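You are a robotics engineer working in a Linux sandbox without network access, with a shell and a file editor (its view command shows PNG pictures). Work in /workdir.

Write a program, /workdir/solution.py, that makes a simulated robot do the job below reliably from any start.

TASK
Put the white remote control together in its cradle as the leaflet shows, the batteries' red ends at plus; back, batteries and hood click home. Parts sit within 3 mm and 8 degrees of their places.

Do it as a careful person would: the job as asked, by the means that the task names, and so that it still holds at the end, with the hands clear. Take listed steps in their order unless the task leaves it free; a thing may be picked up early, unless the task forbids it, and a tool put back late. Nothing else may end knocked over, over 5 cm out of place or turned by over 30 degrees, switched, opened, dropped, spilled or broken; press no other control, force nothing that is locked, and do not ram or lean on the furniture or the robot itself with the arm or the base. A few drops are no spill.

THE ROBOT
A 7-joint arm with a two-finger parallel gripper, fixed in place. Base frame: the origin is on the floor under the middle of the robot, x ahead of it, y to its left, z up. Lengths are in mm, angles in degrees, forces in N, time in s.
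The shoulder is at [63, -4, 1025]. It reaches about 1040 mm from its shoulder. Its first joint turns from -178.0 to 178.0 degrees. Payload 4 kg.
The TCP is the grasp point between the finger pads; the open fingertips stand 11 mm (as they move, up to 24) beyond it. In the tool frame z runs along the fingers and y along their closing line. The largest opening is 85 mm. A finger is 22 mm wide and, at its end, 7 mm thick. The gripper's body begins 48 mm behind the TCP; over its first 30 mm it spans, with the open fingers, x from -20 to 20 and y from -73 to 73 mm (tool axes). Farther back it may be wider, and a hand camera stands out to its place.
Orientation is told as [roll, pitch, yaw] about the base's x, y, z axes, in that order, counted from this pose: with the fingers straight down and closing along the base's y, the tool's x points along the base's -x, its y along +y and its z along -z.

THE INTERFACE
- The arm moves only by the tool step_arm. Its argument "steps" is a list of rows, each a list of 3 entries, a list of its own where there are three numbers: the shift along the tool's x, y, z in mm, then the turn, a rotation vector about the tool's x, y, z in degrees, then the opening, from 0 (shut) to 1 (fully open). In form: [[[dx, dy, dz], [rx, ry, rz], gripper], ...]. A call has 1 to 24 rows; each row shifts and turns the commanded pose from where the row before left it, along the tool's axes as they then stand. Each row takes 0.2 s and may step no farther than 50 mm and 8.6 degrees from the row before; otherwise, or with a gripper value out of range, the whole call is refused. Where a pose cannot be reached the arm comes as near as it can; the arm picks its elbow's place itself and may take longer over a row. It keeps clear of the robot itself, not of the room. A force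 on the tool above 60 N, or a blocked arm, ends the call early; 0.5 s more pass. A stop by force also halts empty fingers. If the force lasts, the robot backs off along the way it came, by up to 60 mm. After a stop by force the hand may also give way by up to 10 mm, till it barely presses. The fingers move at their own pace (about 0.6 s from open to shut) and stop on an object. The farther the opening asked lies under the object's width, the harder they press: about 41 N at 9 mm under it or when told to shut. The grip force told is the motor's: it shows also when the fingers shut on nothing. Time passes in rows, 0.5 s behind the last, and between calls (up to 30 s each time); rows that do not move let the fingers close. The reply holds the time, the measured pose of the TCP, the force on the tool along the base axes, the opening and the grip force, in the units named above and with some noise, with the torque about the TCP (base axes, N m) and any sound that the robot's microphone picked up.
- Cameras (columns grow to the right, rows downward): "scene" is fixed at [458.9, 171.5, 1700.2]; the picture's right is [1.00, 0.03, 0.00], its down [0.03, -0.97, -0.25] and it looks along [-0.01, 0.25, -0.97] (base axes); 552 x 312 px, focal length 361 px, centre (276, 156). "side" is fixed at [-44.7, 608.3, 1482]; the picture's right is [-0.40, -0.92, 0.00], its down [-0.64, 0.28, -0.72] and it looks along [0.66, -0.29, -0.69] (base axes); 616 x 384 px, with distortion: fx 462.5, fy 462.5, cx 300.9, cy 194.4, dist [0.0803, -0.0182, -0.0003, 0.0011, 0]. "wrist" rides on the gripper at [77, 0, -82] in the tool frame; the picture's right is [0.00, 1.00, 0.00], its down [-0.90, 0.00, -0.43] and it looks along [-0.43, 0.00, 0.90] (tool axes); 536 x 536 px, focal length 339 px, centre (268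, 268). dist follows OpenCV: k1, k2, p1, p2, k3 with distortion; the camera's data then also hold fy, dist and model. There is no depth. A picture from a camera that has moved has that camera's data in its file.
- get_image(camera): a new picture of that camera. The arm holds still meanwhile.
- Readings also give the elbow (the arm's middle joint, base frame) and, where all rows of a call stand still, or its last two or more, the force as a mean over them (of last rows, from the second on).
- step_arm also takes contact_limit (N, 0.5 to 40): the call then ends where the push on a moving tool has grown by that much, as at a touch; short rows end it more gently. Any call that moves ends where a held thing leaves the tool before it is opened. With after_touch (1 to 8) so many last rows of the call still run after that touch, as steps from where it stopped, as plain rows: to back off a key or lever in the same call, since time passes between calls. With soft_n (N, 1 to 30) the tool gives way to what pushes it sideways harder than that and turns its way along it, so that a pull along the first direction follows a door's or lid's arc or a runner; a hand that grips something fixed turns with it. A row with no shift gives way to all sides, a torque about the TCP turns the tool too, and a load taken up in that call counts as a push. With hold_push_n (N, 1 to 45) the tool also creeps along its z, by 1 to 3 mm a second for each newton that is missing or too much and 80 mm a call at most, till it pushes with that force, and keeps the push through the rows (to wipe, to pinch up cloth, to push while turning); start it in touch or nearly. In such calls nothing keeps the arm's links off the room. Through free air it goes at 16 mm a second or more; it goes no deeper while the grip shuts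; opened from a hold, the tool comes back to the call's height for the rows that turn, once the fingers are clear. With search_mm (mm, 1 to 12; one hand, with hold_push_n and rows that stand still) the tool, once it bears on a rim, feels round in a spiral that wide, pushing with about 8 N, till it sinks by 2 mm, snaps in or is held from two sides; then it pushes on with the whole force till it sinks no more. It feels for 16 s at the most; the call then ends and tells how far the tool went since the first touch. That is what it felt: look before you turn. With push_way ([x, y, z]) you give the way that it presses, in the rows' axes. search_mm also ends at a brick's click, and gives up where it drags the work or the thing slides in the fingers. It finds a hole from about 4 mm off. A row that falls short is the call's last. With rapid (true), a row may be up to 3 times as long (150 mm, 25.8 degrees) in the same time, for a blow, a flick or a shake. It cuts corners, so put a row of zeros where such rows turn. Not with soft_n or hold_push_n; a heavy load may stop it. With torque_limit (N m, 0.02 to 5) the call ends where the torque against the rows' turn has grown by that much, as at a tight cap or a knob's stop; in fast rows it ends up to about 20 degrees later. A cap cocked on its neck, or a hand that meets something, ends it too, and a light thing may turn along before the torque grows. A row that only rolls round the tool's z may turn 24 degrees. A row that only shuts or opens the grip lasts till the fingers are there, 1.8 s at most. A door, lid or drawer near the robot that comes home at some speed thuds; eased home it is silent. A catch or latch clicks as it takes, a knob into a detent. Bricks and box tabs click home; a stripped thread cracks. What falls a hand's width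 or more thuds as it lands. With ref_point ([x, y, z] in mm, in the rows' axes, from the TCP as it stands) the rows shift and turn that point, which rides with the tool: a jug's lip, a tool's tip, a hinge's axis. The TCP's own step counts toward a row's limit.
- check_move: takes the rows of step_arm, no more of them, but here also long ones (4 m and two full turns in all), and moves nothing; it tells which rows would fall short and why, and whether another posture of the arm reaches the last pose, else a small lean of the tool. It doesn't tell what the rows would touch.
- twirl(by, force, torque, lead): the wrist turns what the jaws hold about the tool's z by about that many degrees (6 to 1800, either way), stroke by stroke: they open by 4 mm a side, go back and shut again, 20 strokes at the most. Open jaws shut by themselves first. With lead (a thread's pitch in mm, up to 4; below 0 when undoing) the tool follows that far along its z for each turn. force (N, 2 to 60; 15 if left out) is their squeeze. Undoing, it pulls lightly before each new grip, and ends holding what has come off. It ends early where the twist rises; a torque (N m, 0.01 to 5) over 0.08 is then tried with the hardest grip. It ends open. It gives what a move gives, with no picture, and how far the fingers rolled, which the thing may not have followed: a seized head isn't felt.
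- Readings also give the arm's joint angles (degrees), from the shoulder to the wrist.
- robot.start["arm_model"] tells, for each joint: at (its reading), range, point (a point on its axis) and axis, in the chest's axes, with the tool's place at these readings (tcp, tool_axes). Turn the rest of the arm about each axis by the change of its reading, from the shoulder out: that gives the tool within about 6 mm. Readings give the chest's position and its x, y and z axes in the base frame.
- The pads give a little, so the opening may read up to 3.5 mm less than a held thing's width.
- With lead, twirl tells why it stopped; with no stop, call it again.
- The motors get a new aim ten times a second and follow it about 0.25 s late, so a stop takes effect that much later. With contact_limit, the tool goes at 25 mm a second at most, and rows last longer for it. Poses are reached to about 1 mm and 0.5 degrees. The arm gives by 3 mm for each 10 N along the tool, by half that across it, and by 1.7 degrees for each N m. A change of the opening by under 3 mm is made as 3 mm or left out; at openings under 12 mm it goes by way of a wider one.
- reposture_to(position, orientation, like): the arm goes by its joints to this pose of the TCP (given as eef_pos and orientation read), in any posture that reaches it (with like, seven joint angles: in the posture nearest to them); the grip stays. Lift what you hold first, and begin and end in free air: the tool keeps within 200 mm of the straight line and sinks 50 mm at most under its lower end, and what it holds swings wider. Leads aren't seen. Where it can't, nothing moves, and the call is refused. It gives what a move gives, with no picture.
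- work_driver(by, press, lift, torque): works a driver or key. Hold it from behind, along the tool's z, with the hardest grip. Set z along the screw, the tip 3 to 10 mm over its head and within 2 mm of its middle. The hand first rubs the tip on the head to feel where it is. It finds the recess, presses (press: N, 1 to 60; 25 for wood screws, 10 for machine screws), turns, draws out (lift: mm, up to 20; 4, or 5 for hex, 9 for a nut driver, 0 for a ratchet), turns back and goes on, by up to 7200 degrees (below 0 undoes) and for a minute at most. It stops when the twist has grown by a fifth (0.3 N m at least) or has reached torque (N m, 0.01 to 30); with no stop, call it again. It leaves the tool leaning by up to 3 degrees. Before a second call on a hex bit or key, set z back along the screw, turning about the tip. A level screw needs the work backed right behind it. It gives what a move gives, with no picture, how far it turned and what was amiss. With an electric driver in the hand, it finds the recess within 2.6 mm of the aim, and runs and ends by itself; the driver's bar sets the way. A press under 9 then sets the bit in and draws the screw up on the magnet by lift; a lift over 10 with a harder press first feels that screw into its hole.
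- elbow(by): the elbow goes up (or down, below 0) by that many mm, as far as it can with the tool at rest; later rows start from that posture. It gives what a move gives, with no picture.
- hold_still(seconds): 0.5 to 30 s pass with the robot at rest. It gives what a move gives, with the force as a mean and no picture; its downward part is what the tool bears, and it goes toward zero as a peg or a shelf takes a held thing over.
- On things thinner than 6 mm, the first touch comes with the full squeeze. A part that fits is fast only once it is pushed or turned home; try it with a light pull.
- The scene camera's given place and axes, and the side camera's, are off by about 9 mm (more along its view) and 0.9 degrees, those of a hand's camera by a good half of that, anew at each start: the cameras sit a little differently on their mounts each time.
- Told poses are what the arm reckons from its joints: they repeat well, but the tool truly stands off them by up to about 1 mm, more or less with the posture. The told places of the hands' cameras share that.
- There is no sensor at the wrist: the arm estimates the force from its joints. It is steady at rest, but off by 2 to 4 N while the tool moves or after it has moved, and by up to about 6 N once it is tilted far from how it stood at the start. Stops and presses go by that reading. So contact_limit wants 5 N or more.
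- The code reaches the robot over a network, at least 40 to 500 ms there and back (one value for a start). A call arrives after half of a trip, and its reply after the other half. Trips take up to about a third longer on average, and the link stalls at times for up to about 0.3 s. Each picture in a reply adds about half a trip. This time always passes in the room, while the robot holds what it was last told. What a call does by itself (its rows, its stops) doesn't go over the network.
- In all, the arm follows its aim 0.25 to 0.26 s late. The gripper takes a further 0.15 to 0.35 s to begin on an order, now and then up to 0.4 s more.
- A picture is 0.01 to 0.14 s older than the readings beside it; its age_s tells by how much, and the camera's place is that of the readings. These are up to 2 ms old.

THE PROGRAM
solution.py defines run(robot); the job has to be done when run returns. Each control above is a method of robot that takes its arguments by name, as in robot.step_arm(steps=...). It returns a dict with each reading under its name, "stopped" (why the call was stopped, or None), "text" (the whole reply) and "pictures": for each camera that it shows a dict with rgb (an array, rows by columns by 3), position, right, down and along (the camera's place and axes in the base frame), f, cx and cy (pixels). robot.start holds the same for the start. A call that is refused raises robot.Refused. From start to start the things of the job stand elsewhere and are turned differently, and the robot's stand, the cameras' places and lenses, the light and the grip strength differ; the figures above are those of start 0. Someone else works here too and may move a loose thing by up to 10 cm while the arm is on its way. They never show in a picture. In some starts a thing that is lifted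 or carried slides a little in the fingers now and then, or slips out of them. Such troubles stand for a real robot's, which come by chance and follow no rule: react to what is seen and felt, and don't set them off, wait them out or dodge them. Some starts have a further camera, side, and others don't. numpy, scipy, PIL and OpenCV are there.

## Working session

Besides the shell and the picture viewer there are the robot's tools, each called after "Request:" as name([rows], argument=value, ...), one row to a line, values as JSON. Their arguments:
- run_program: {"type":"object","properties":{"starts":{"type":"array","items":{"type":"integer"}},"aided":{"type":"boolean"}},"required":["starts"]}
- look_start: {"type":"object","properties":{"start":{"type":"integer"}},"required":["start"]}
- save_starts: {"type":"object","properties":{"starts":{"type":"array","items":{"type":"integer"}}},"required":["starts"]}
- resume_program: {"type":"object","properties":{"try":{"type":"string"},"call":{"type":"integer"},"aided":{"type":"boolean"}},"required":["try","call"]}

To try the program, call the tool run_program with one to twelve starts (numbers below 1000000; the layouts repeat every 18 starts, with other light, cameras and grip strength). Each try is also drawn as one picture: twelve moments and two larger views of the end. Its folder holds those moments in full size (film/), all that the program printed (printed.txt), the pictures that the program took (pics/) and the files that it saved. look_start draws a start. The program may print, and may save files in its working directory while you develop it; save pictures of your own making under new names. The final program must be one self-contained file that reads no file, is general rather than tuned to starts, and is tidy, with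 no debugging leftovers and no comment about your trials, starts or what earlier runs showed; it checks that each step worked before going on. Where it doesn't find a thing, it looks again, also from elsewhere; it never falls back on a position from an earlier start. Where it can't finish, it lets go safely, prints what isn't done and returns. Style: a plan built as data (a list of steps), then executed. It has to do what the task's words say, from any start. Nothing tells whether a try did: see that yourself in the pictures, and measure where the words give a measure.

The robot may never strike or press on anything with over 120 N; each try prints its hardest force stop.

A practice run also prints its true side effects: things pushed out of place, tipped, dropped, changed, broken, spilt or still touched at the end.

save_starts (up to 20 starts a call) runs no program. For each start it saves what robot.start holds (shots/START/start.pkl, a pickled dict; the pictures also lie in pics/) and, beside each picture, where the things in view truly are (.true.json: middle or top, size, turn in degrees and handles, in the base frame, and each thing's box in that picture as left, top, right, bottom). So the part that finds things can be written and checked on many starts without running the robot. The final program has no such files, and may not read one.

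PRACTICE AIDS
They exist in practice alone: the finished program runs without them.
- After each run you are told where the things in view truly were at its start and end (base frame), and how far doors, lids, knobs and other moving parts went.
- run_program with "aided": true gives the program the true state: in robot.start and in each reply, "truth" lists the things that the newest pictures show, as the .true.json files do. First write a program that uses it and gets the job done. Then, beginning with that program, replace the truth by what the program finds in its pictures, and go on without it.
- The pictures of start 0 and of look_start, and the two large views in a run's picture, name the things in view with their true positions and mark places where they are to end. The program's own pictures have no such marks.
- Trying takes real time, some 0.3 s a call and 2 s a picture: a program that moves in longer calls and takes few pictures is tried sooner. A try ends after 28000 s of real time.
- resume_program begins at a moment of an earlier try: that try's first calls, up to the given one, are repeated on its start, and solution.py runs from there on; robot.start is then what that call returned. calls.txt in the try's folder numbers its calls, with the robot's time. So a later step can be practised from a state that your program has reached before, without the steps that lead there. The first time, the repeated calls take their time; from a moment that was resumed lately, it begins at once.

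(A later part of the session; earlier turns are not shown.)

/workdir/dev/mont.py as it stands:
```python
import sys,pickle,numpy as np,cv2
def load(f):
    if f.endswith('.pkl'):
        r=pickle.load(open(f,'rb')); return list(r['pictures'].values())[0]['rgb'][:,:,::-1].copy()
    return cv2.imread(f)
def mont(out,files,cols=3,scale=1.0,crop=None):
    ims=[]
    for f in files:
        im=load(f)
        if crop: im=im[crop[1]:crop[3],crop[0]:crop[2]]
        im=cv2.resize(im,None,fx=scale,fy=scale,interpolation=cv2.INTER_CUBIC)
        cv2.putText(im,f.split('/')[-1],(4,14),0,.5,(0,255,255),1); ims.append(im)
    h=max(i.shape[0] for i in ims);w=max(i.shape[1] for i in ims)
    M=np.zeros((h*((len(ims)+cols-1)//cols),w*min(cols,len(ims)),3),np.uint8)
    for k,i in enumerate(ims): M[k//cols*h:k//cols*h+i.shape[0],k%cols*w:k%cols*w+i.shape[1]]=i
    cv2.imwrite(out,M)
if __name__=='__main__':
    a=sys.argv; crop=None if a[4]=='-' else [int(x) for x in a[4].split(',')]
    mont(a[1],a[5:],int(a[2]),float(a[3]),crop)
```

```bash
cd /workdir && cat runs/012_start4/printed.txt | cut -c1-230 | head -120; ls runs/012_start4
```

```text
[start] t=107.4 p=[ 9.33  0.34 46.3 ] tip=25.33 e=[0.1 0.  0. ] F=[0.1 0.3 0.3] gap=48.0 gf=39.9 taken
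[push] t=108.2 p=[ 9.26  0.55 46.2 ] tip=25.23 e=[0.1 0.1 0. ] F=[ 0.4 -0.1  3.7] gap=48.0 gf=39.1
[push] t=109.0 p=[ 9.26  0.98 46.1 ] tip=25.13 e=[0.1 0.1 0. ] F=[ 0.5 -1.1  7.4] gap=48.0 gf=39.9
[push] t=109.8 p=[ 9.26  1.12 46.  ] tip=25.03 e=[0.1 0.1 0. ] F=[ 0.4 -0.9 10.4] gap=48.0 gf=39.8
[push] t=110.6 p=[ 9.19  1.19 45.9 ] tip=24.93 e=[0.1 0.1 0. ] F=[ 0.4 -2.  13.8] gap=48.0 gf=39.2
[push] t=111.4 p=[ 9.12  1.26 45.9 ] tip=24.93 e=[0.2 0.1 0. ] F=[ 0.6 -3.3 17.5] gap=48.0 gf=39.1
[push] t=112.1 p=[ 9.12  1.26 45.8 ] tip=24.83 e=[ 0.2  0.  -0.1] F=[ 0.8 -4.6 21. ] gap=48.0 gf=39.3
[push] t=112.9 p=[ 8.77  1.05 45.  ] tip=24.03 e=[0.2 0.1 0. ] F=[ 0.7 -5.5 23.3] gap=48.0 gf=39.9 heard: snap
[push] t=113.7 p=[ 8.77  1.05 45.  ] tip=24.03 e=[0.2 0.  0. ] F=[ 1.1 -6.1 26.9] gap=48.0 gf=39.1
[push] t=114.5 p=[ 8.77  1.05 45.  ] tip=24.03 e=[0.2 0.  0. ] F=[ 1.1 -6.9 29.8] gap=48.0 gf=39.2
[push] t=115.3 p=[ 8.77  1.05 45.  ] tip=24.03 e=[0.2 0.  0. ] F=[ 1.3 -8.3 33.7] gap=48.0 gf=39.5
[push] t=116.1 p=[ 8.77  1.05 44.9 ] tip=23.93 e=[0.3 0.  0. ] F=[ 1.3 -9.4 37.2] gap=48.0 gf=39.6
[push] t=116.8 p=[ 8.7   0.98 44.8 ] tip=23.83 e=[ 0.4 -0.1  0. ] F=[  1.4 -11.2  40.8] gap=48.0 gf=39.9
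[push] t=117.6 p=[ 8.63  1.05 44.6 ] tip=23.63 e=[ 0.4 -0.1  0.1] F=[  0.2 -12.2  42.3] gap=48.0 gf=40.0
   TRUTH back shell [-0.2  0.7 24. ] yaw 0.0 tilt 0 [17. 31.]
[ease] t=118.5 p=[ 8.91  0.48 44.7 ] tip=23.73 e=[ 0.3 -0.1  0. ] F=[-0.   0.4  1.8] gap=48.0 gf=39.4
[grip] t=119.7 p=[ 8.84  0.41 43.8 ] tip=24.74 e=[-0.2 -0.2 -0. ] F=[-0.1  0.1 -0.6] gap=58.1 gf=0.1
===== battery1
[land1] t=124.2 p=[204.42 -19.67  31.  ] tip=7.40 e=[-0.1  0.1  0. ] F=[-0.1  0.6  1. ] gap=19.9 gf=0.0
[grip] t=125.4 p=[204.42 -19.67  31.  ] tip=7.20 e=[-0.1  0.1  0. ] F=[-0.1  0.6  1. ] gap=10.1 gf=26.0
[lift] t=126.4 p=[204.57 -19.81  79.7 ] tip=55.90 e=[ 0.   0.1 -0.1] F=[-0.9  0.9 -0.6] gap=10.1 gf=25.5
   TRUTH yellow battery [204.8 -20.5  60. ] yaw 0.0 tilt 1 [55. 65.]
   TRUTH yellow battery [204.8  30.4  11. ] yaw 0.0 tilt 0 [ 6. 16.]
   TRUTH white battery hood [ -29.9 -105.4   10. ] yaw 0.0 tilt 0 [ 6. 14.]
   TRUTH battery [539.3 140.  -29. ] yaw 180.0 tilt 0 [-34. -24.]
   TRUTH battery [540.  164.7 -29. ] yaw -10.0 tilt 0 [-34. -24.]
[land0] t=129.5 p=[-58.12  -6.31  59.8 ] tip=36.00 e=[-0.1  0.1  0. ] F=[ 0.2  0.5 -0.3] gap=10.1 gf=25.9
[down] t=133.0 p=[-57.84  -6.31  48.5 ] tip=24.70 e=[-0.1  0.1  0. ] F=[-0.4  0.5  0.6] gap=10.1 gf=25.5 stopped in row 14: the force on the tool changed by as much as was asked; the commanded pose now lies on the row's line, as f
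[land3] t=136.9 p=[-58.55  -6.31  49.1 ] tip=25.30 e=[-0.1  0.1 -0.1] F=[ 1.1 -0.1  0.6] gap=10.1 gf=25.7
[grip] t=138.1 p=[-58.9   -6.38  48.3 ] tip=24.62 e=[-0.1  0.1  0. ] F=[ 0.1 -0.2 -0.2] gap=16.1 gf=0.3
   TRUTH yellow battery [-58.2  -6.4  29. ] yaw 0.0 tilt 1 [24. 34.]
   TRUTH yellow battery [204.8  30.4  11. ] yaw 0.0 tilt 0 [ 6. 16.]
   TRUTH white battery hood [ -29.9 -105.4   10. ] yaw 0.0 tilt 0 [ 6. 14.]
[grip] t=141.0 p=[-58.19  -6.66  75.  ] tip=51.30 e=[-0.1  0.1 -0.1] F=[-0.1  0.3 -0.1] gap=0.0 gf=30.2
[down] t=144.4 p=[-57.91  -5.67  55.5 ] tip=31.80 e=[-0.1  0.1 -0.1] F=[0.1 0.5 0.7] gap=0.0 gf=30.4 stopped in row 11: the force on the tool changed by as much as was asked; the commanded pose now lies on the row's line, as far a
[push] t=145.2 p=[-57.91  -5.67  55.3 ] tip=31.60 e=[ 0.   0.1 -0.1] F=[ 0.2 -0.4  3.3] gap=0.0 gf=29.8
[push] t=146.0 p=[-57.91  -5.67  55.2 ] tip=31.50 e=[0.2 0.1 0. ] F=[0.3 0.  6.7] gap=0.0 gf=29.5
[push] t=146.8 p=[-58.05  -5.39  54.2 ] tip=30.50 e=[ 0.2  0.1 -0.1] F=[0.4 0.5 6.4] gap=0.0 gf=29.8
[push] t=147.6 p=[-58.12  -5.74  52.4 ] tip=28.70 e=[ 0.2  0.  -0.1] F=[ 0.2 -0.4  7.8] gap=0.0 gf=30.0 heard: snap
[push] t=148.3 p=[-58.19  -5.81  52.3 ] tip=28.60 e=[ 0.2  0.  -0.1] F=[ 1.7 -1.3 11.7] gap=0.0 gf=30.3
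[push] t=149.1 p=[-58.12  -5.74  52.3 ] tip=28.60 e=[ 0.2  0.  -0.1] F=[ 0.8 -2.7 15.2] gap=0.0 gf=30.0
[push] t=149.9 p=[-58.19  -5.67  52.3 ] tip=28.60 e=[ 0.3  0.  -0.1] F=[ 1.1 -3.7 18.6] gap=0.0 gf=29.8
[push] t=150.7 p=[-58.19  -5.53  52.2 ] tip=28.50 e=[ 0.3 -0.1 -0.1] F=[ 1.3 -4.5 22.5] gap=0.0 gf=29.7
[push] t=151.5 p=[-58.27  -5.32  52.3 ] tip=28.60 e=[ 0.3 -0.1 -0.1] F=[ 2.7 -5.1 24.2] gap=0.0 gf=30.5
[push] t=152.3 p=[-58.41  -4.19  51.7 ] tip=28.00 e=[ 0.5 -0.1 -0.1] F=[ 2.4 -4.5 27. ] gap=0.0 gf=30.4
[push] t=153.1 p=[-58.41  -4.19  51.7 ] tip=28.00 e=[ 0.5 -0.1 -0.1] F=[ 2.6 -5.6 30.4] gap=0.0 gf=30.6
[push] t=153.8 p=[-58.41  -4.04  51.6 ] tip=27.90 e=[ 0.5 -0.1 -0.1] F=[ 3.  -6.6 34. ] gap=0.0 gf=30.5
[push] t=154.6 p=[-58.48  -3.83  51.6 ] tip=27.90 e=[ 0.6 -0.1  0. ] F=[ 3.2 -7.6 37.2] gap=0.0 gf=30.5
[push] t=155.4 p=[-58.48  -3.55  51.5 ] tip=27.80 e=[ 0.6 -0.1  0. ] F=[ 3.4 -8.8 40.6] gap=0.0 gf=30.5
   TRUTH yellow battery [-57.5  -7.1  24. ] yaw 0.0 tilt 19 [17. 31.]
   TRUTH yellow battery [204.8  30.4  11. ] yaw 0.0 tilt 0 [ 6. 16.]
   TRUTH white battery hood [ -30.6 -104.7   10. ] yaw 0.0 tilt 0 [ 6. 14.]
===== battery2
[land2] t=163.0 p=[204.21  30.6   31.6 ] tip=8.06 e=[0.  0.  0.1] F=[ 0.   0.  -0.1] gap=20.9 gf=0.0
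[grip] t=164.2 p=[204.21  30.6   31.2 ] tip=7.40 e=[0.  0.  0.1] F=[ 0.1 -0.3  0. ] gap=10.1 gf=25.2
[lift] t=165.2 p=[203.36  30.18  79.9 ] tip=56.10 e=[0.  0.  0.1] F=[-0.   0.4 -1.2] gap=10.1 gf=26.1
   TRUTH yellow battery [-57.5  -7.1  24. ] yaw 0.0 tilt 19 [17. 31.]
   TRUTH yellow battery [204.1  29.7  60. ] yaw 0.0 tilt 0 [55. 65.]
   TRUTH white battery hood [ -30.6 -104.7   10. ] yaw 0.0 tilt 0 [ 6. 14.]
   TRUTH battery [539.3 140.  -29. ] yaw 180.0 tilt 0 [-34. -24.]
   TRUTH battery [540.  164.7 -29. ] yaw -10.0 tilt 0 [-34. -24.]
   TRUTH used battery box [634.8 115.2 -12. ] yaw -90.0 tilt 0 [-34.  11.]
[land6] t=174.2 p=[-58.41   7.13  59.7 ] tip=35.90 e=[0.  0.  0.1] F=[-0.1 -0.8  0.5] gap=10.1 gf=26.2
[down] t=177.7 p=[-59.11   8.4   48.5 ] tip=24.70 e=[0.1 0.  0.1] F=[-1.1  2.8  0.9] gap=10.1 gf=26.3 stopped in row 14: the force on the tool changed by as much as was asked; the commanded pose now lies on the row's line, as far 
[land11] t=190.6 p=[-57.98   7.98  50.1 ] tip=26.30 e=[ 0.  -0.1 -0.2] F=[-1.6  1.8  5.7] gap=10.1 gf=26.0
[grip] t=192.2 p=[-57.91   8.19  50.9 ] tip=27.22 e=[ 0.1 -0.1 -0.2] F=[-1.   0.7  1.5] gap=16.1 gf=0.0
   TRUTH yellow battery [-57.5  -7.1  24. ] yaw 0.0 tilt 23 [17. 31.]
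   TRUTH yellow battery [-57.5   7.1  30. ] yaw 0.0 tilt 3 [24. 35.]
   TRUTH white battery hood [ -29.9 -105.4   10. ] yaw 0.0 tilt 0 [ 6. 14.]
[grip] t=195.0 p=[-57.77   6.77  74.2 ] tip=50.50 e=[ 0.1 -0.1 -0.2] F=[-0.4 -0.2 -0.4] gap=0.0 gf=30.6
[down] t=198.4 p=[-58.34   7.2   55.6 ] tip=31.90 e=[ 0.1 -0.1 -0.2] F=[ 0.6 -0.8  0.6] gap=0.0 gf=30.5 stopped in row 9: the force on the tool changed by as much as was asked; the commanded pose now lies on the row's line, as far
[push] t=199.1 p=[-58.48   6.77  55.4 ] tip=31.70 e=[ 0.1 -0.1 -0.2] F=[ 0.4 -1.6  3.5] gap=0.0 gf=30.5
[push] t=199.9 p=[-58.48   7.06  55.2 ] tip=31.50 e=[ 0.2 -0.1 -0.2] F=[ 0.7 -2.1  7.2] gap=0.0 gf=30.1
[push] t=200.7 p=[-58.41   7.13  53.5 ] tip=29.80 e=[ 0.3 -0.1 -0.2] F=[ 0.1 -0.7  5.6] gap=0.0 gf=29.7 heard: snap
[push] t=201.5 p=[-58.55   6.99  52.2 ] tip=28.50 e=[ 0.3 -0.1 -0.2] F=[ 0.2 -1.3  8.2] gap=0.0 gf=30.0
[push] t=202.4 p=[-58.55   7.13  52.1 ] tip=28.40 e=[ 0.2 -0.1 -0.2] F=[ 0.6 -2.3 11.6] gap=0.0 gf=30.3
[push] t=203.2 p=[-58.55   7.13  52.  ] tip=28.30 e=[ 0.2 -0.1 -0.1] F=[ 0.9 -3.6 15. ] gap=0.0 gf=30.2
[push] t=203.9 p=[-58.55   7.13  52.  ] tip=28.30 e=[ 0.2 -0.1 -0.1] F=[ 1.  -4.2 16.9] gap=0.0 gf=30.5
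[push] t=204.7 p=[-58.55   7.27  52.  ] tip=28.30 e=[ 0.3 -0.2 -0.1] F=[ 1.4 -5.4 20.6] gap=0.0 gf=30.0
[push] t=205.5 p=[-58.62   7.34  51.9 ] tip=28.20 e=[ 0.3 -0.1 -0.1] F=[ 1.6 -6.4 23.9] gap=0.0 gf=30.3
[push] t=206.3 p=[-58.55   7.55  51.9 ] tip=28.20 e=[ 0.3 -0.2 -0.1] F=[ 1.9 -7.4 27.2] gap=0.0 gf=29.9
[push] t=207.1 p=[-58.62   7.62  51.9 ] tip=28.20 e=[ 0.3 -0.2 -0.1] F=[ 2.3 -8.7 30.7] gap=0.0 gf=30.5
[push] t=207.8 p=[-58.62   7.62  51.9 ] tip=28.20 e=[ 0.4 -0.2 -0. ] F=[  2.6 -10.   34.2] gap=0.0 gf=29.7
[push] t=208.6 p=[-58.62   7.91  52.  ] tip=28.30 e=[ 0.4 -0.2 -0. ] F=[  2.8 -11.   37.6] gap=0.0 gf=30.1
[push] t=209.4 p=[-58.69   7.98  52.  ] tip=28.30 e=[ 0.4 -0.2 -0. ] F=[  3.1 -12.   41. ] gap=0.0 gf=29.9
   TRUTH yellow battery [-57.5  -7.1  24. ] yaw 0.0 tilt 23 [17. 31.]
   TRUTH yellow battery [-57.5   7.1  24. ] yaw 0.0 tilt 25 [17. 31.]
   TRUTH white battery hood [ -30.6 -104.7   10. ] yaw 0.0 tilt 0 [ 6. 14.]
===== hood
[land3] t=217.2 p=[ -30.41 -104.45   29.7 ] tip=10.68 e=[ 0.2  0.2 -0.1] F=[-0.8  0.1 -0.3] gap=58.3 gf=0.0
[grip] t=219.1 p=[ -30.55 -104.45   29.4 ] tip=8.43 e=[-0.3  0.1 -0.1] F=[-0.9  0.6 -0.7] gap=48.0 gf=39.6
[lift] t=220.2 p=[ -30.69 -104.88   80.5 ] tip=59.53 e=[-0.1  0.1  0. ] F=[-0.1  0.1 -0.6] gap=48.0 gf=39.4
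   TRUTH white battery hood [ -29.9 -105.4   61. ] yaw 0.0 tilt 0 [57. 66.]
[land2] t=224.4 p=[-61.09   0.2   59.  ] tip=38.03 e=[-0.1  0.1  0. ] F=[0.3 0.6 0.8] gap=48.0 gf=39.1
[down] t=228.0 p=[-60.81   0.06  47.9 ] tip=26.93 e=[-0.2  0.1  0. ] F=[ 0.4 -0.6  1.8] gap=48.0 gf=39.2 stopped in row 14: the force on the tool changed by as much as was asked; the commanded pose now lies on the row's line, as f
[push] t=228.8 p=[-60.95   0.2   47.8 ] tip=26.83 e=[-0.2  0.1  0. ] F=[ 0.4 -1.1  4.5] gap=48.0 gf=39.4
[push] t=229.6 p=[-61.02   0.41  47.7 ] tip=26.73 e=[-0.1  0.   0. ] F=[ 0.8 -2.3  8.2] gap=48.0 gf=39.5
[push] t=230.3 p=[-61.09   0.48  47.6 ] tip=26.63 e=[-0.1  0.   0. ] F=[ 1.1 -3.4 11.7] gap=48.0 gf=39.8
[push] t=231.1 p=[-61.24   0.76  47.5 ] tip=26.53 e=[-0.1  0.   0. ] F=[ 1.3 -4.5 15.1] gap=48.0 gf=39.9
[push] t=231.9 p=[-61.31   0.98  47.4 ] tip=26.43 e=[ 0.1  0.  -0.1] F=[ 1.4 -4.2 18.3] gap=48.0 gf=39.6
[push] t=232.7 p=[-61.52   0.91  46.4 ] tip=25.43 e=[-0.1  0.   0. ] F=[ 1.6 -5.2 20.6] gap=48.0 gf=39.5 heard: snap
[push] t=233.5 p=[-61.52   0.91  46.4 ] tip=25.43 e=[-0.1  0.   0. ] F=[ 1.9 -5.7 23.1] gap=48.0 gf=39.9
[push] t=234.3 p=[-61.59   0.98  46.3 ] tip=25.33 e=[-0.1 -0.1  0. ] F=[ 2.3 -6.9 26.7] gap=48.0 gf=39.4
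[push] t=235.1 p=[-61.59   0.98  46.3 ] tip=25.33 e=[-0.1 -0.1  0. ] F=[ 2.5 -8.  30.2] gap=48.0 gf=39.0
[push] t=235.8 p=[-61.59   0.98  46.3 ] tip=25.33 e=[-0.1 -0.1  0. ] F=[ 2.8 -9.1 33.6] gap=48.0 gf=39.8
[push] t=236.6 p=[-61.66   1.05  46.2 ] tip=25.23 e=[-0.  -0.1  0. ] F=[  3.1 -10.2  37.2] gap=48.0 gf=39.5
[push] t=237.4 p=[-61.66   0.91  46.  ] tip=25.03 e=[ 0.3 -0.2  0. ] F=[  3.7 -12.   41.1] gap=48.0 gf=39.8
[grip] t=239.4 p=[-61.09  -0.37  45.2 ] tip=26.14 e=[0.1 0.  0. ] F=[0.2 0.4 0.1] gap=58.1 gf=0.0
   TRUTH white battery hood [-60.3  -0.   27. ] yaw 0.0 tilt 0 [23. 32.]
back_pushed.pkl
battery11_done.pkl
battery1_done.pkl
battery1_held.pkl
battery1_over.pkl
battery21_done.pkl
battery2_done.pkl
battery2_held.pkl
battery2_over.pkl
calls.txt
film
film.png
hood_done.pkl
hood_held.pkl
hood_over.pkl
pics
printed.txt
solution.py
```

View /workdir/runs/012_start4/film.png

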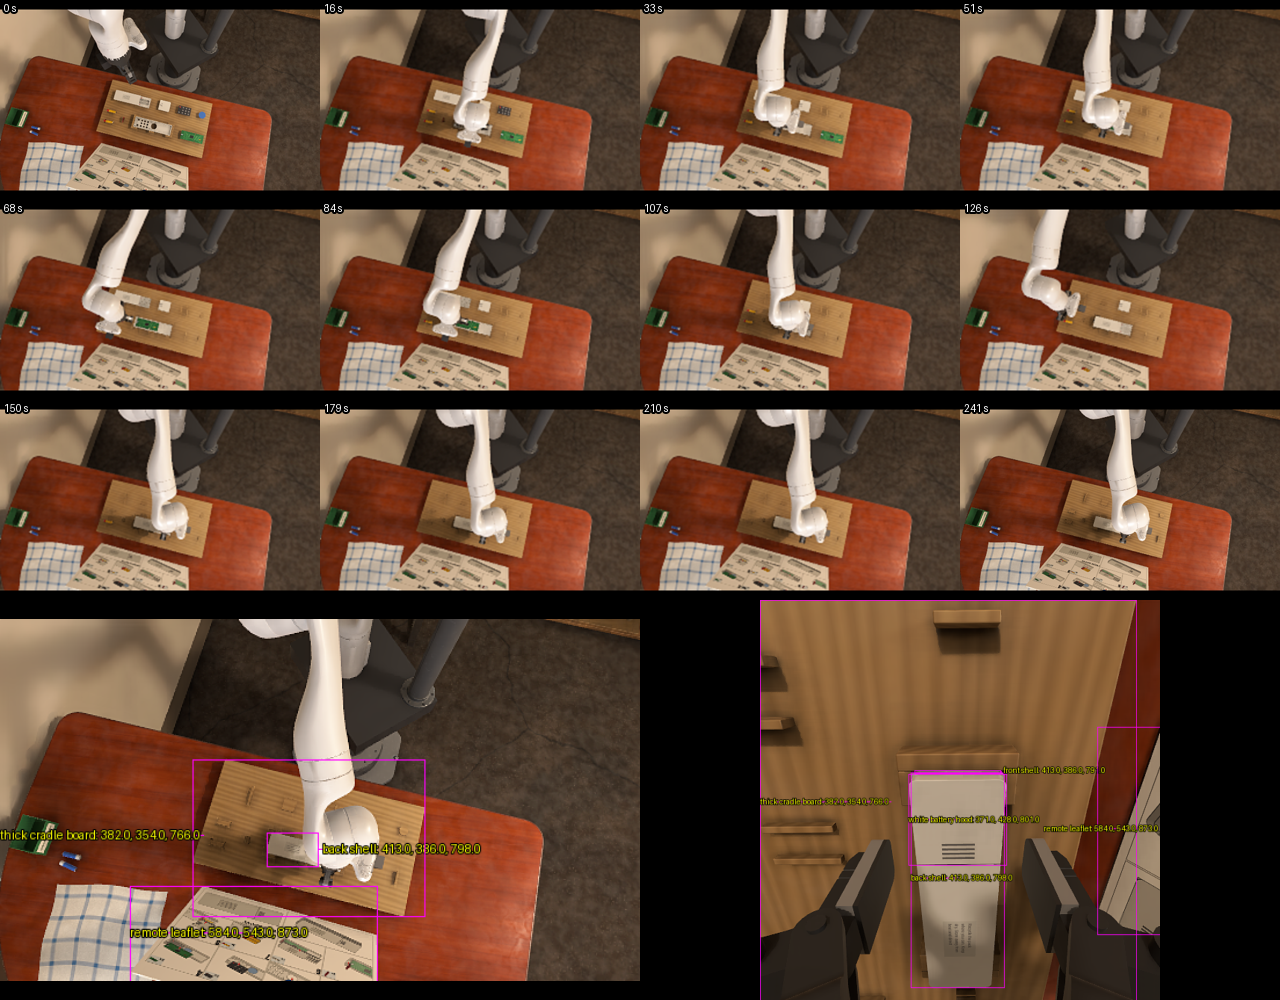

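```bash
cd /workdir && r=runs/012_start4 && python3 dev/mont.py /tmp/m.png 4 0.75 - $r/back_pushed.pkl $r/battery1_held.pkl $r/battery1_over.pkl $r/battery1_done.pkl $r/battery11_done.pkl $r/battery2_held.pkl $r/battery2_over.pkl $r/battery2_done.pkl $r/battery21_done.pkl $r/hood_held.pkl $r/hood_over.pkl $r/hood_done.pkl
```

```text
(no output)
```

View /tmp/m.png

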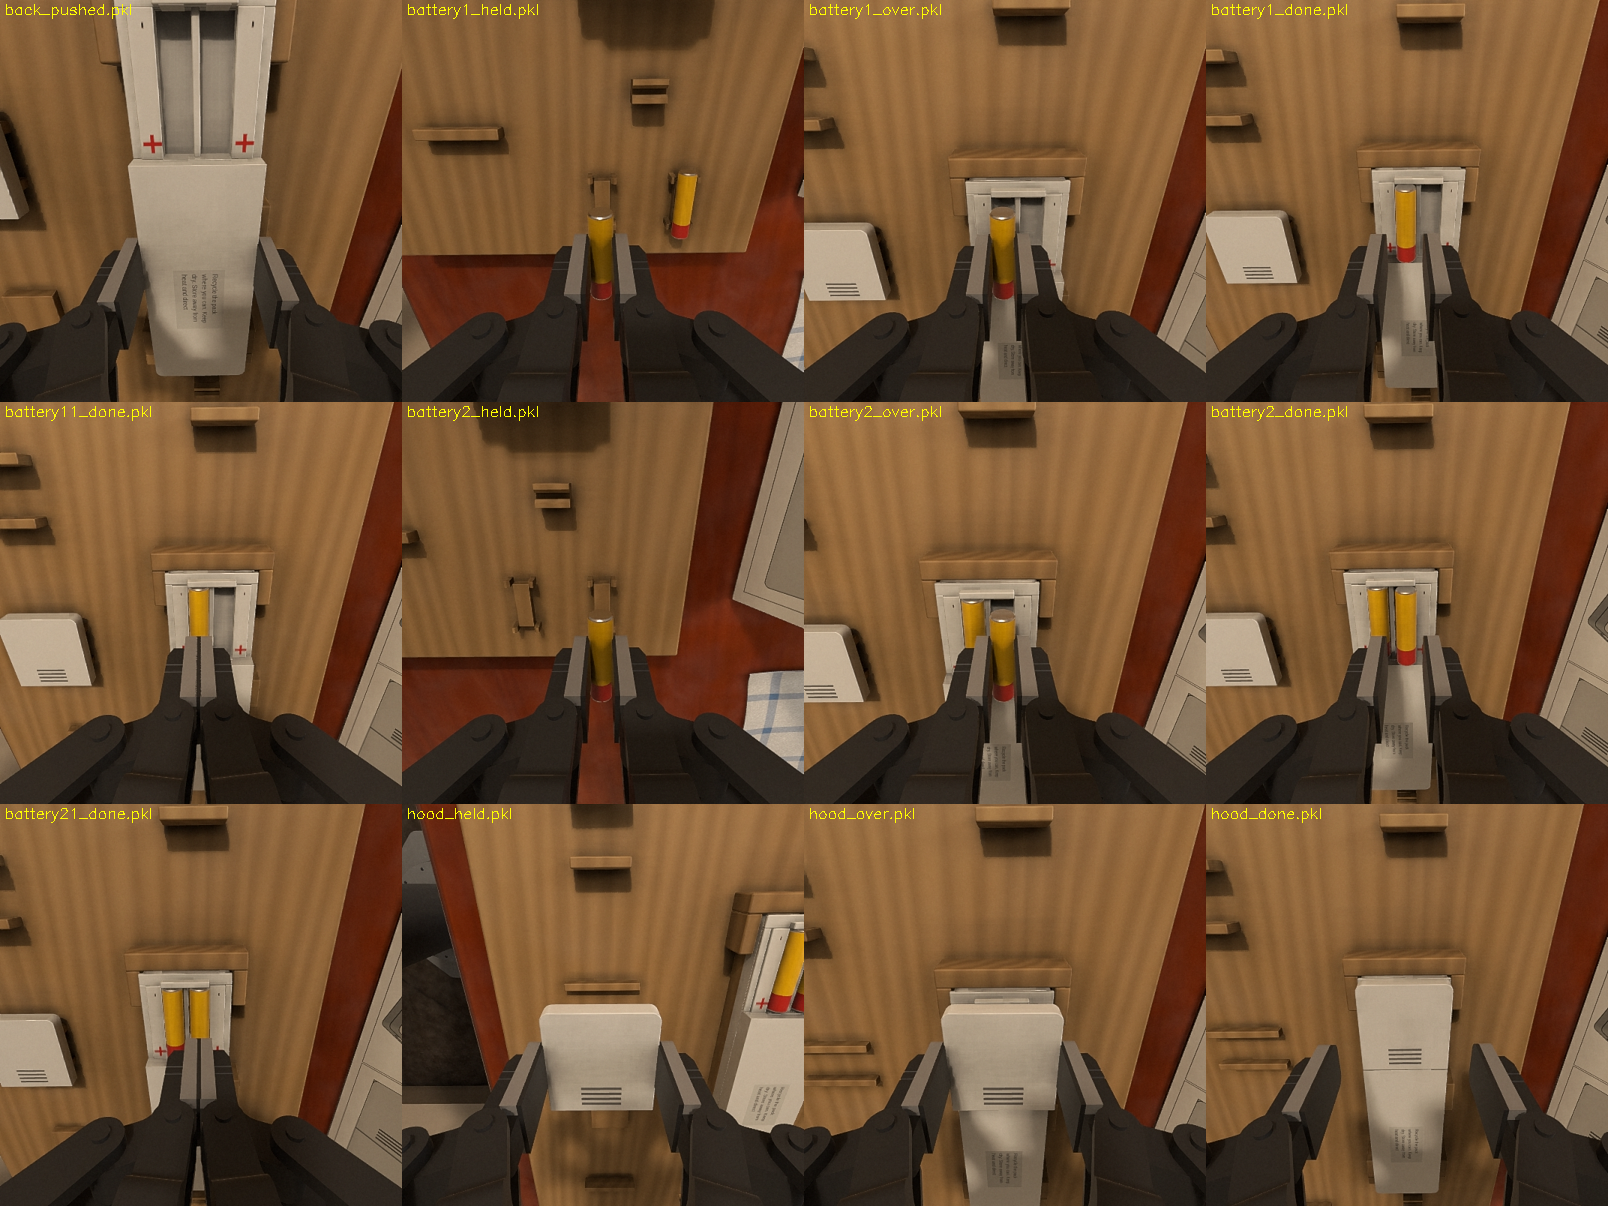

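```bash
cd /workdir && ls shots/0/pics runs/012_start4/pics | head -20; python3 dev/mont.py /tmp/m.png 4 0.8 - $(for i in $(seq 0 17); do ls shots/$i/pics/*scene.png; done); cat /tmp/c4.py; cat dev/origins.json; cat runs/012_start4/pics/$(ls runs/012_start4/pics | grep json | tail -2 | head -1) | head -c 1200
```

```text
runs/012_start4/pics:
121_wrist.json
121_wrist.png
136_wrist.json
136_wrist.png
147_wrist.json
147_wrist.png
150_wrist.json
150_wrist.png
160_wrist.json
160_wrist.png
183_wrist.json
183_wrist.png
191_wrist.json
191_wrist.png
201_wrist.json
201_wrist.png
221_wrist.json
221_wrist.png
244_wrist.json
import sys; sys.path.insert(0,'/workdir/dev')
from vis import *
Vs={v.name:v for v in map(V,sorted(glob.glob('/workdir/runs/005_start4/*.pkl')))}
_,m,pert=pickle.load(open('/tmp/cal4.pkl','rb'))
BL=(0,0,1);
def rectf(F,nm,p,pose,x0,x1,hw,z,ch,sign=1,mar=4,v=None,m=None,far=True,sides='lrtb',n=10):
    for k,(a,b,nr) in dict(l=((x0,-hw+mar),(x0,hw-mar),(-1,0)),r=((x1,-hw+mar),(x1,hw-mar),(1,0)),t=((x0+mar,hw),(x1-mar,hw),(0,1)),b=((x0+mar,-hw),(x1-mar,-hw),(0,-1))).items():
        if k in sides:
            P,N=place(*seg(a,b,z,nr,n),*pose)
            P0,N0=place(*seg(a,b,z,nr,n),*pose)
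            keep=~facing(v,m,np.round(P0/3)*3,N0) if far else np.ones(n,bool)
            F.append((nm+k,P,N*sign,ch,keep))
def wrap(f):
    cache={}
    def g(p,v,m):
        F=f(p,v,m); 
        if v.name not in cache: cache[v.name]=[x[4] if len(x)>4 else slice(None) for x in F]
        return [(x[0],x[1][k],x[2][k],x[3]) for x,k in zip(F,cache[v.name]) if len(x[1][k])]
    return g
def shell(p,v,m):
    F=[];pose=p['x'],p['y'],p['yaw']
    def hole(nm,c,r,n):
        P,N=place(*circ(c,r,p['z'],n),*pose); d=v.cam(m)[0]-P; d/=np.linalg.norm(d,axis=1,keepdims=True); F.append((nm,P,-N,None,(d*N).sum(1)>-.08))
    for k in range(4):
        for j in (-1,0,1):
            if (k,j)!=(3,0): hole('h',(p[f'h{k}'],j*p['hv']),p['hr'],12)
    hole('big',(p['bx'],0),p['br'],36)
    rectf(F,'rim',p,pose,-p['L'],p['L'],p['W'],p['zr'],BL,v=v,m=m,sides='ltb',n=24,mar=6)
    for s in (-1,1):
        P,N=place(*seg((p['L'],s*11),(p['L'],s*19),p['zr'],(1,0),6),*pose); F.append(('rimr',P,N,BL,~facing(v,m,P,N)))
    return F
def mat(p,v,m):
    F=[];pose=p['mx'],p['my'],p['myaw']
    for k in range(4):
        for j in (-1,0,1):
            if (k,j)!=(3,0): F.append(('dot',*place(*circ((p[f'd{k}'],j*p['dv']),p['dr'],p['mz'],8),*pose),(1,0,0)))
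    rectf(F,'mat',p,pose,-p['mL'],p['mL'],p['mW'],p['mz'],(1,0,0),-1,v=v,m=m)
    return F
def rock(p,v,m):
    P,N=circ((p['rx'],p['ry']),p['rr'],p['rz'],40); return [('rock',P,N,(-1,0,1),~facing(v,m,P,N))]
def pcb(p,v,m):
    F=[];pose=p['px'],p['py'],p['pyaw']
    rectf(F,'pcb',p,pose,-p['pL'],p['pL'],p['pW'],p['pz'],(1,0,0),-1,v=v,m=m,n=14)
    for s in (-1,1):
        P,N=place(*circ((p['phx'],s*p['phv']),p['phr'],p['pz'],16),*pose); F.append(('ph',P,-N,(0,1,0),facing(v,m,P,N)))
    return F
def hood(p,v,m):
    F=[];pose=p['hx'],p['hy'],p['hyaw']
    rectf(F,'hood',p,pose,-p['hL'],p['hL'],p['hW'],p['hz'],BL,v=v,m=m,mar=6)
    rectf(F,'str',p,pose,p['s0'],p['s1'],p['sw'],p['hz'],None,-1,v=v,m=m,mar=1,far=False,sides='lr')
    return F
def back(p,v,m):
    F=[];pose=p['kx'],p['ky'],p['kyaw']
    rectf(F,'back',p,pose,p['k1'],p['kL'],p['kW'],p['kz'],BL,v=v,m=m,mar=6,sides='rtb',n=24)
    rectf(F,'bay',p,pose,-p['kL'],p['k1'],p['kW2'],p['kz2'],BL,v=v,m=m,mar=6,sides='ltb')
    for s in (-1,1):
        for d in (-1,1):
            for e in (-1,1):
                c=np.array([p['plx'],s*p['ply']])
                F.append(('plus',*place(*seg(c+[e*1.2,d*p['plw']],c+[e*2.8,d*p['plw']],p['plz'],(0,-d),2),*pose),(0,1,0)))
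                F.append(('plus',*place(*seg(c+[d*p['plw'],e*1.2],c+[d*p['plw'],e*2.8],p['plz'],(-d,0),2),*pose),(0,1,0)))
    return F
def allf(p,v,m):
    n=v.name
    if n[0]=='c': return shell(p,v,m)
    for k,f in dict(mat=mat,rock=rock,pcb=pcb,hood=hood,bay=back,nose=back).items():
        if n.startswith(k): return f(p,v,m)
par=dict(x=-.7,y=.5,yaw=0,z=8.1,h0=26,h1=40,h2=54,h3=70,hv=12.5,hr=4.05,bx=-5,br=13.2,L=86,W=24,zr=16,
 mx=-125.5,my=-105,myaw=0,mz=8.3,d0=-20.8,d1=-6.8,d2=7.2,d3=23.3,dv=12.5,dr=2.9,mL=30,mW=19.4,rx=-210.7,ry=-105,rr=16,rz=8.3,
 px=-185.7,py=5.2,pyaw=0,pz=7.6,pL=51,pW=19.4,phx=-13.7,phv=15,phr=2.6,hx=-30.5,hy=-104.6,hyaw=0,hz=8,hL=25.8,hW=24,s0=12,s1=22,sw=9,
 kx=124.4,ky=-99.6,kyaw=0,k1=-34,kL=86,kW=24,kz=14,kW2=24,kz2=6,plx=-42,ply=16.7,plz=7,plw=.5)
views=[v for n,v in Vs.items() if not n.startswith(('bat','win')) and 'side' not in n and n!='pcb-180']
feats=wrap(allf)
par,m,pert,rs=bundle(views,feats,par,[k for k in par],m,pert,rngs=(2.5,2,1.5),sig=(.3,.04))
print([ (v.name,np.round(pert[v.name][:3],1).tolist()) for v in views])
pickle.dump((par,m,pert),open('/workdir/dev/cal4.pkl','wb'))
{"0": [555.1290970026739, 456.1218305346265], "1": [448.8433827169597, 420.8361162489122], "2": [449.129097002674, 349.97897339176933], "3": [448.8172798364529, 562.142135623731], "4": [413.55766843124536, 385.4075448203408], "5": [413.55766843124536, 526.8361162489122], "6": [342.8433827169597, 526.8361162489122], "7": [484.41481128838814, 385.4075448203408], "8": [519.5576684312452, 420.8361162489122], "9": [342.8433827169597, 455.97897339176933], "10": [378.31727983645294, 562.142135623731], "11": [413.55766843124536, 526.8361162489122], "12": [484.41481128838814, 385.4075448203408], "13": [413.48394650311957, 597.642135623731], "14": [519.4839465031196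, 491.47546895706427], "15": [378.4839465031196, 491.47546895706427], "16": [484.4839465031196, 526.8088022903976], "17": [342.8433827169597, 455.97897339176933]}{"position": [316.9, 483.5, 914.0], "right": [0.7078, 0.7064, -0.0026], "down": [0.6387, -0.6384, 0.4295], "along": [0.3018, -0.3058, -0.9031], "f": 339.2, "cx": 268.0, "cy": 268.0, "age_s": 0.023}
```

View /tmp/m.png

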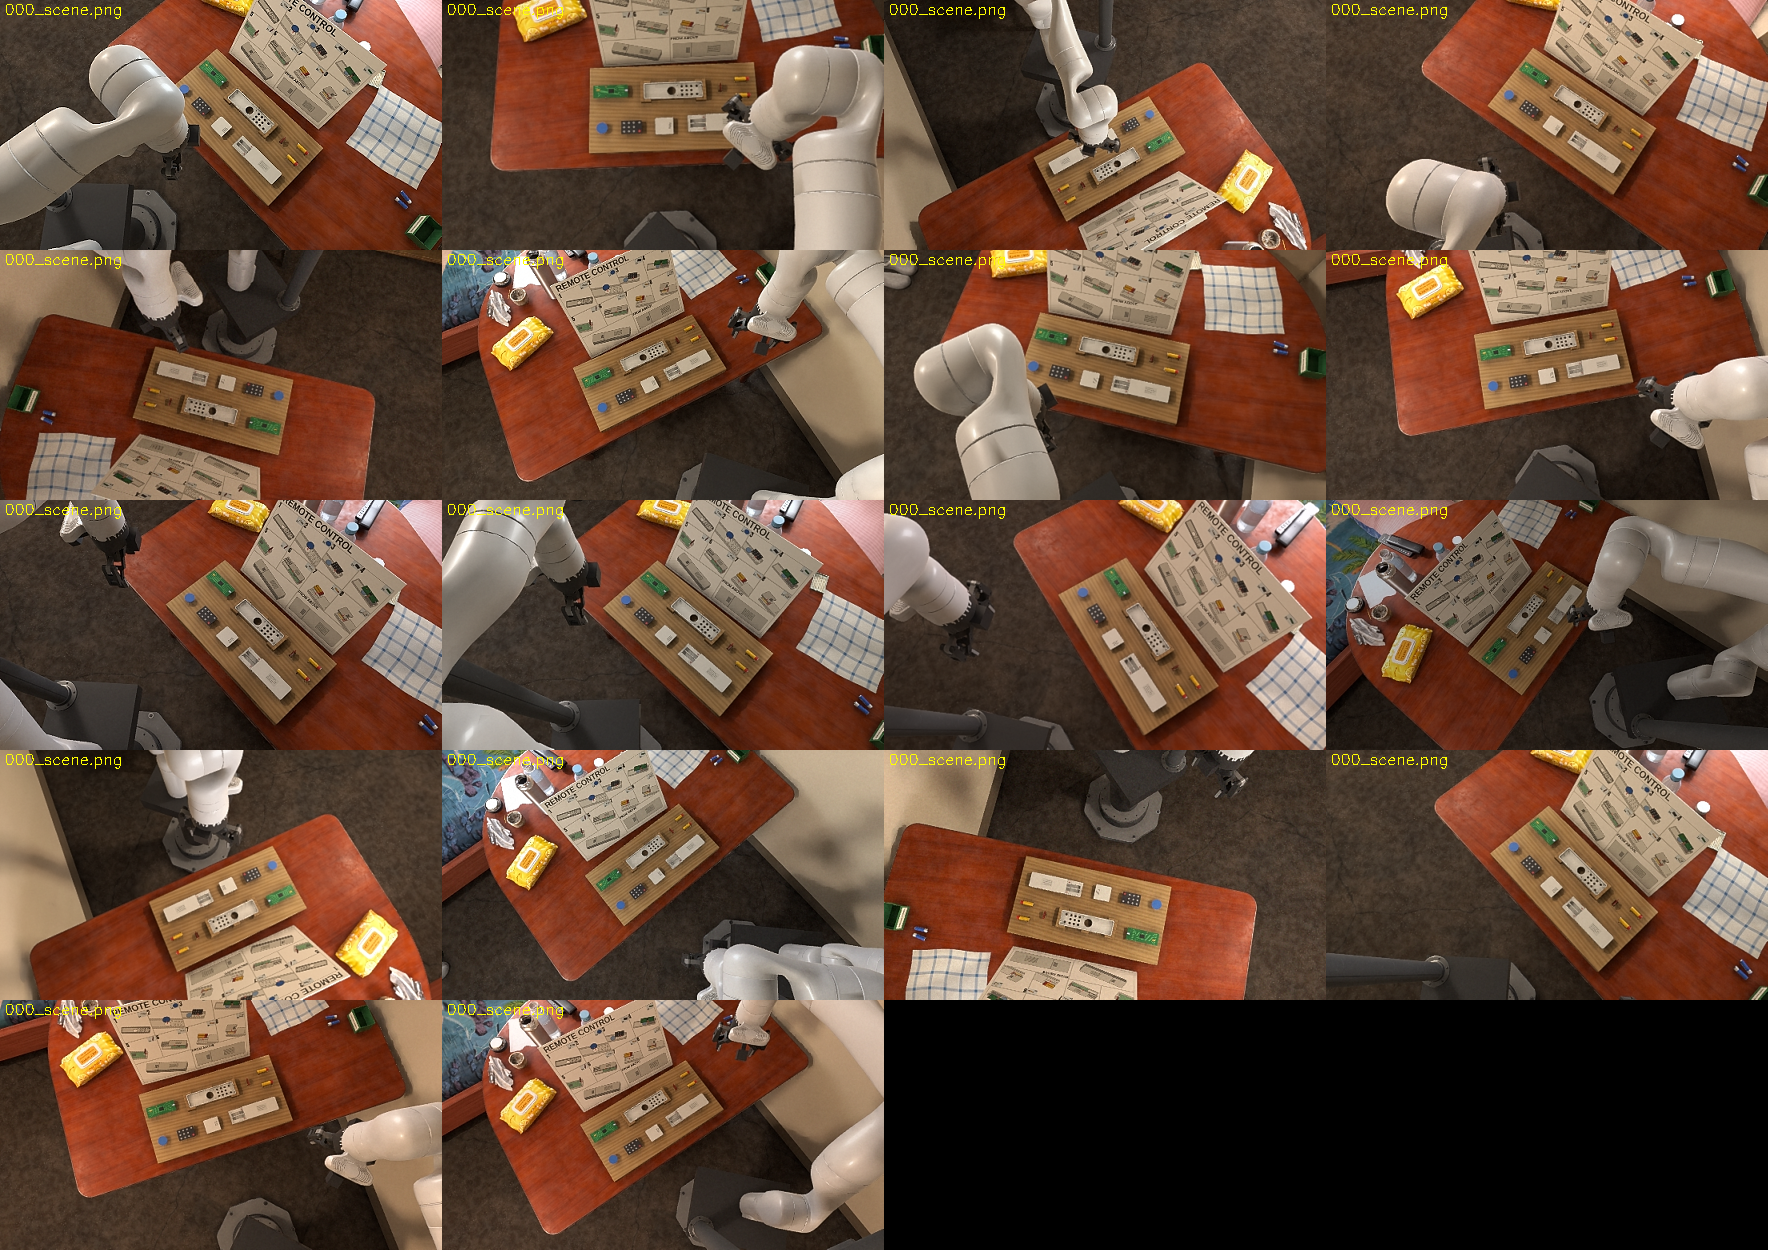

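```bash
cd /workdir && cat > /tmp/s.py <<'E'
import pickle,json,numpy as np,glob
np.set_printoptions(suppress=True,linewidth=200,precision=2)
for i in range(18):
    s=pickle.load(open(f'shots/{i}/start.pkl','rb'))
    t=json.load(open(glob.glob(f'shots/{i}/pics/*scene.true.json')[0]))
    t=t if isinstance(t,list) else t.get('things',t)
    b=[x for x in t if 'cradle' in x['name']][0]
    print(i,b['centre'],b['yaw'],b['foot_top_z'],s['eef_pos'],s['orientation'],s['joint angles'],s['chest position'])
    for k,p in s['pictures'].items(): print('     ',k,p['rgb'].shape,{a:b for a,b in p.items() if a not in('rgb','right','down','along','position','age_s')})
print(s['arm_model'])
m=pickle.load(open('dev/cal4.pkl','rb')); print({k:round(float(v),2) for k,v in m[0].items()},m[1])
E
python3 /tmp/s.py
```

```text
0 [523.0, 424.0, 766.0] -45.0 [740.0, 793.0] [367.6, 277.3, 1095.7] [0.0, 0.0, 0.0] [34.8, 14.3, -9.4, 81.0, 2.3, 84.9, 135.9] [0.0, 0.0, 1024.7]
      scene (312, 552, 3) {'f': 361.4, 'cx': 276.0, 'cy': 156.0}
      wrist (536, 536, 3) {'f': 339.2, 'cx': 268.0, 'cy': 268.0}
      side (384, 616, 3) {'f': 462.5, 'cx': 300.9, 'cy': 194.4, 'fy': 462.5, 'dist': array([ 0.08, -0.02, -0.  ,  0.  ,  0.  ]), 'model': 'radial'}
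1 [417.0, 389.0, 766.0] -45.0 [740.0, 793.0] [417.0, 193.9, 1073.7] [0.0, 0.0, 0.1] [3.3, 16.1, -33.7, 85.3, 8.9, 81.3, 142.8] [0.1, -0.1, 1024.8]
      scene (312, 552, 3) {'f': 405.6, 'cx': 276.0, 'cy': 156.0}
      wrist (536, 536, 3) {'f': 339.2, 'cx': 268.0, 'cy': 268.0}
      side (384, 616, 3) {'f': 509.3, 'cx': 300.9, 'cy': 194.4, 'fy': 509.3, 'dist': array([ 0.08, -0.02, -0.  ,  0.  ,  0.  ]), 'model': 'radial'}
2 [417.0, 318.0, 766.0] -45.0 [740.0, 793.0] [467.1, 277.4, 1044.6] [0.0, 0.0, -0.1] [24.4, 26.8, -16.1, 73.0, 7.2, 81.2, 140.0] [0.2, -0.2, 1024.8]
      scene (312, 552, 3) {'f': 428.6, 'cx': 276.0, 'cy': 156.0}
      wrist (536, 536, 3) {'f': 339.2, 'cx': 268.0, 'cy': 268.0}
      side (384, 616, 3) {'f': 509.3, 'cx': 300.9, 'cy': 194.4, 'fy': 509.3, 'dist': array([ 0.08, -0.02, -0.  ,  0.  ,  0.  ]), 'model': 'radial'}Traceback (most recent call last):
  File "/tmp/s.py", line 7, in <module>
    b=[x for x in t if 'cradle' in x['name']][0]
      ~~~~~~~~~~~~~~~~~~~~~~~~~~~~~~~~~~~~~~~^^^
IndexError: list index out of range
```

```bash
cd /workdir && cat > /tmp/s.py <<'E'
import pickle,json,numpy as np,glob
np.set_printoptions(suppress=True,linewidth=200,precision=2)
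for i in range(18):
    s=pickle.load(open(f'shots/{i}/start.pkl','rb'))
    t=json.load(open(glob.glob(f'shots/{i}/pics/*scene.true.json')[0]))
    t=t if isinstance(t,list) else t.get('things',t)
    b=[x for x in t if 'front' in x['name']][0]
    print(i,b['centre'],b['yaw'],b['foot_top_z'],s['eef_pos'],s['joint angles'],[(k,p['f'],p['rgb'].shape[:2],p.get('model')) for k,p in s['pictures'].items() if k!='side'])
print(s['arm_model'])
m=pickle.load(open('dev/cal4.pkl','rb')); print({k:round(float(v),2) for k,v in m[0].items()},m[1])
print([(x['name'],x['size']) for x in t])
E
python3 /tmp/s.py
```

```text
0 [555.0, 456.0, 791.0] -45.0 [786.0, 796.0] [367.6, 277.3, 1095.7] [34.8, 14.3, -9.4, 81.0, 2.3, 84.9, 135.9] [('scene', 361.4, (312, 552), None), ('wrist', 339.2, (536, 536), None)]
1 [449.0, 421.0, 791.0] -45.0 [786.0, 796.0] [417.0, 193.9, 1073.7] [3.3, 16.1, -33.7, 85.3, 8.9, 81.3, 142.8] [('scene', 405.6, (312, 552), None), ('wrist', 339.2, (536, 536), None)]
2 [449.0, 350.0, 791.0] -45.0 [786.0, 796.0] [467.1, 277.4, 1044.6] [24.4, 26.8, -16.1, 73.0, 7.2, 81.2, 140.0] [('scene', 428.6, (312, 552), None), ('wrist', 339.2, (536, 536), None)]Traceback (most recent call last):
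  File "/tmp/s.py", line 7, in <module>
    b=[x for x in t if 'front' in x['name']][0]
      ~~~~~~~~~~~~~~~~~~~~~~~~~~~~~~~~~~~~~~^^^
IndexError: list index out of range
```

```bash
cd /workdir && ls runs/005_start4/*.pkl runs/004_start0/*.pkl runs/011_start4/*.pkl | xargs -n1 basename | tr '\n' ' '; r=runs/005_start4; python3 dev/mont.py /tmp/m.png 6 0.55 - $r/*.pkl
```

```text
a_back.pkl a_bat.pkl a_bay.pkl a_cradle.pkl a_hood.pkl a_mat.pkl a_pcb.pkl a_rock.pkl a_win.pkl b_back.pkl b_bat.pkl b_bay.pkl b_cr0.pkl b_cr1.pkl b_hood.pkl b_mat.pkl b_pcb.pkl b_rock.pkl b_win.pkl leaf_0.pkl leaf_1.pkl leaf_2.pkl leaf_3.pkl leaf_4.pkl leaf_5.pkl leaf_all.pkl bat-180.pkl bat-90.pkl bat0.pkl bat_side180.pkl bay-180.pkl bay-90.pkl bay0.pkl bay_side.pkl c-180_end.pkl c-180_low.pkl c-180_mid.pkl c-180_slot.pkl c-180_top.pkl c-90_end.pkl c-90_low.pkl c-90_mid.pkl c-90_slot.pkl c-90_top.pkl c0_end.pkl c0_low.pkl c0_mid.pkl c0_slot.pkl c0_top.pkl hood-180.pkl hood-90.pkl hood0.pkl hood_side.pkl mat-180.pkl mat-90.pkl mat0.pkl mat_side.pkl nose-180.pkl nose-90.pkl nose0.pkl nose_side.pkl nose_side180.pkl pcb-180.pkl pcb-90.pkl pcb0.pkl pcb_side0.pkl rock-180.pkl rock-90.pkl rock0.pkl rock_side.pkl rock_side0.pkl win-180.pkl win-90.pkl win0.pkl back_done.pkl back_held.pkl back_low.pkl back_over.pkl back_pushed.pkl circuit_done.pkl circuit_held.pkl circuit_over.pkl mat_done.pkl mat_held.pkl mat_over.pkl rocker_done.pkl rocker_held.pkl window_done.pkl window_held.pkl window_over.pkl 
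```

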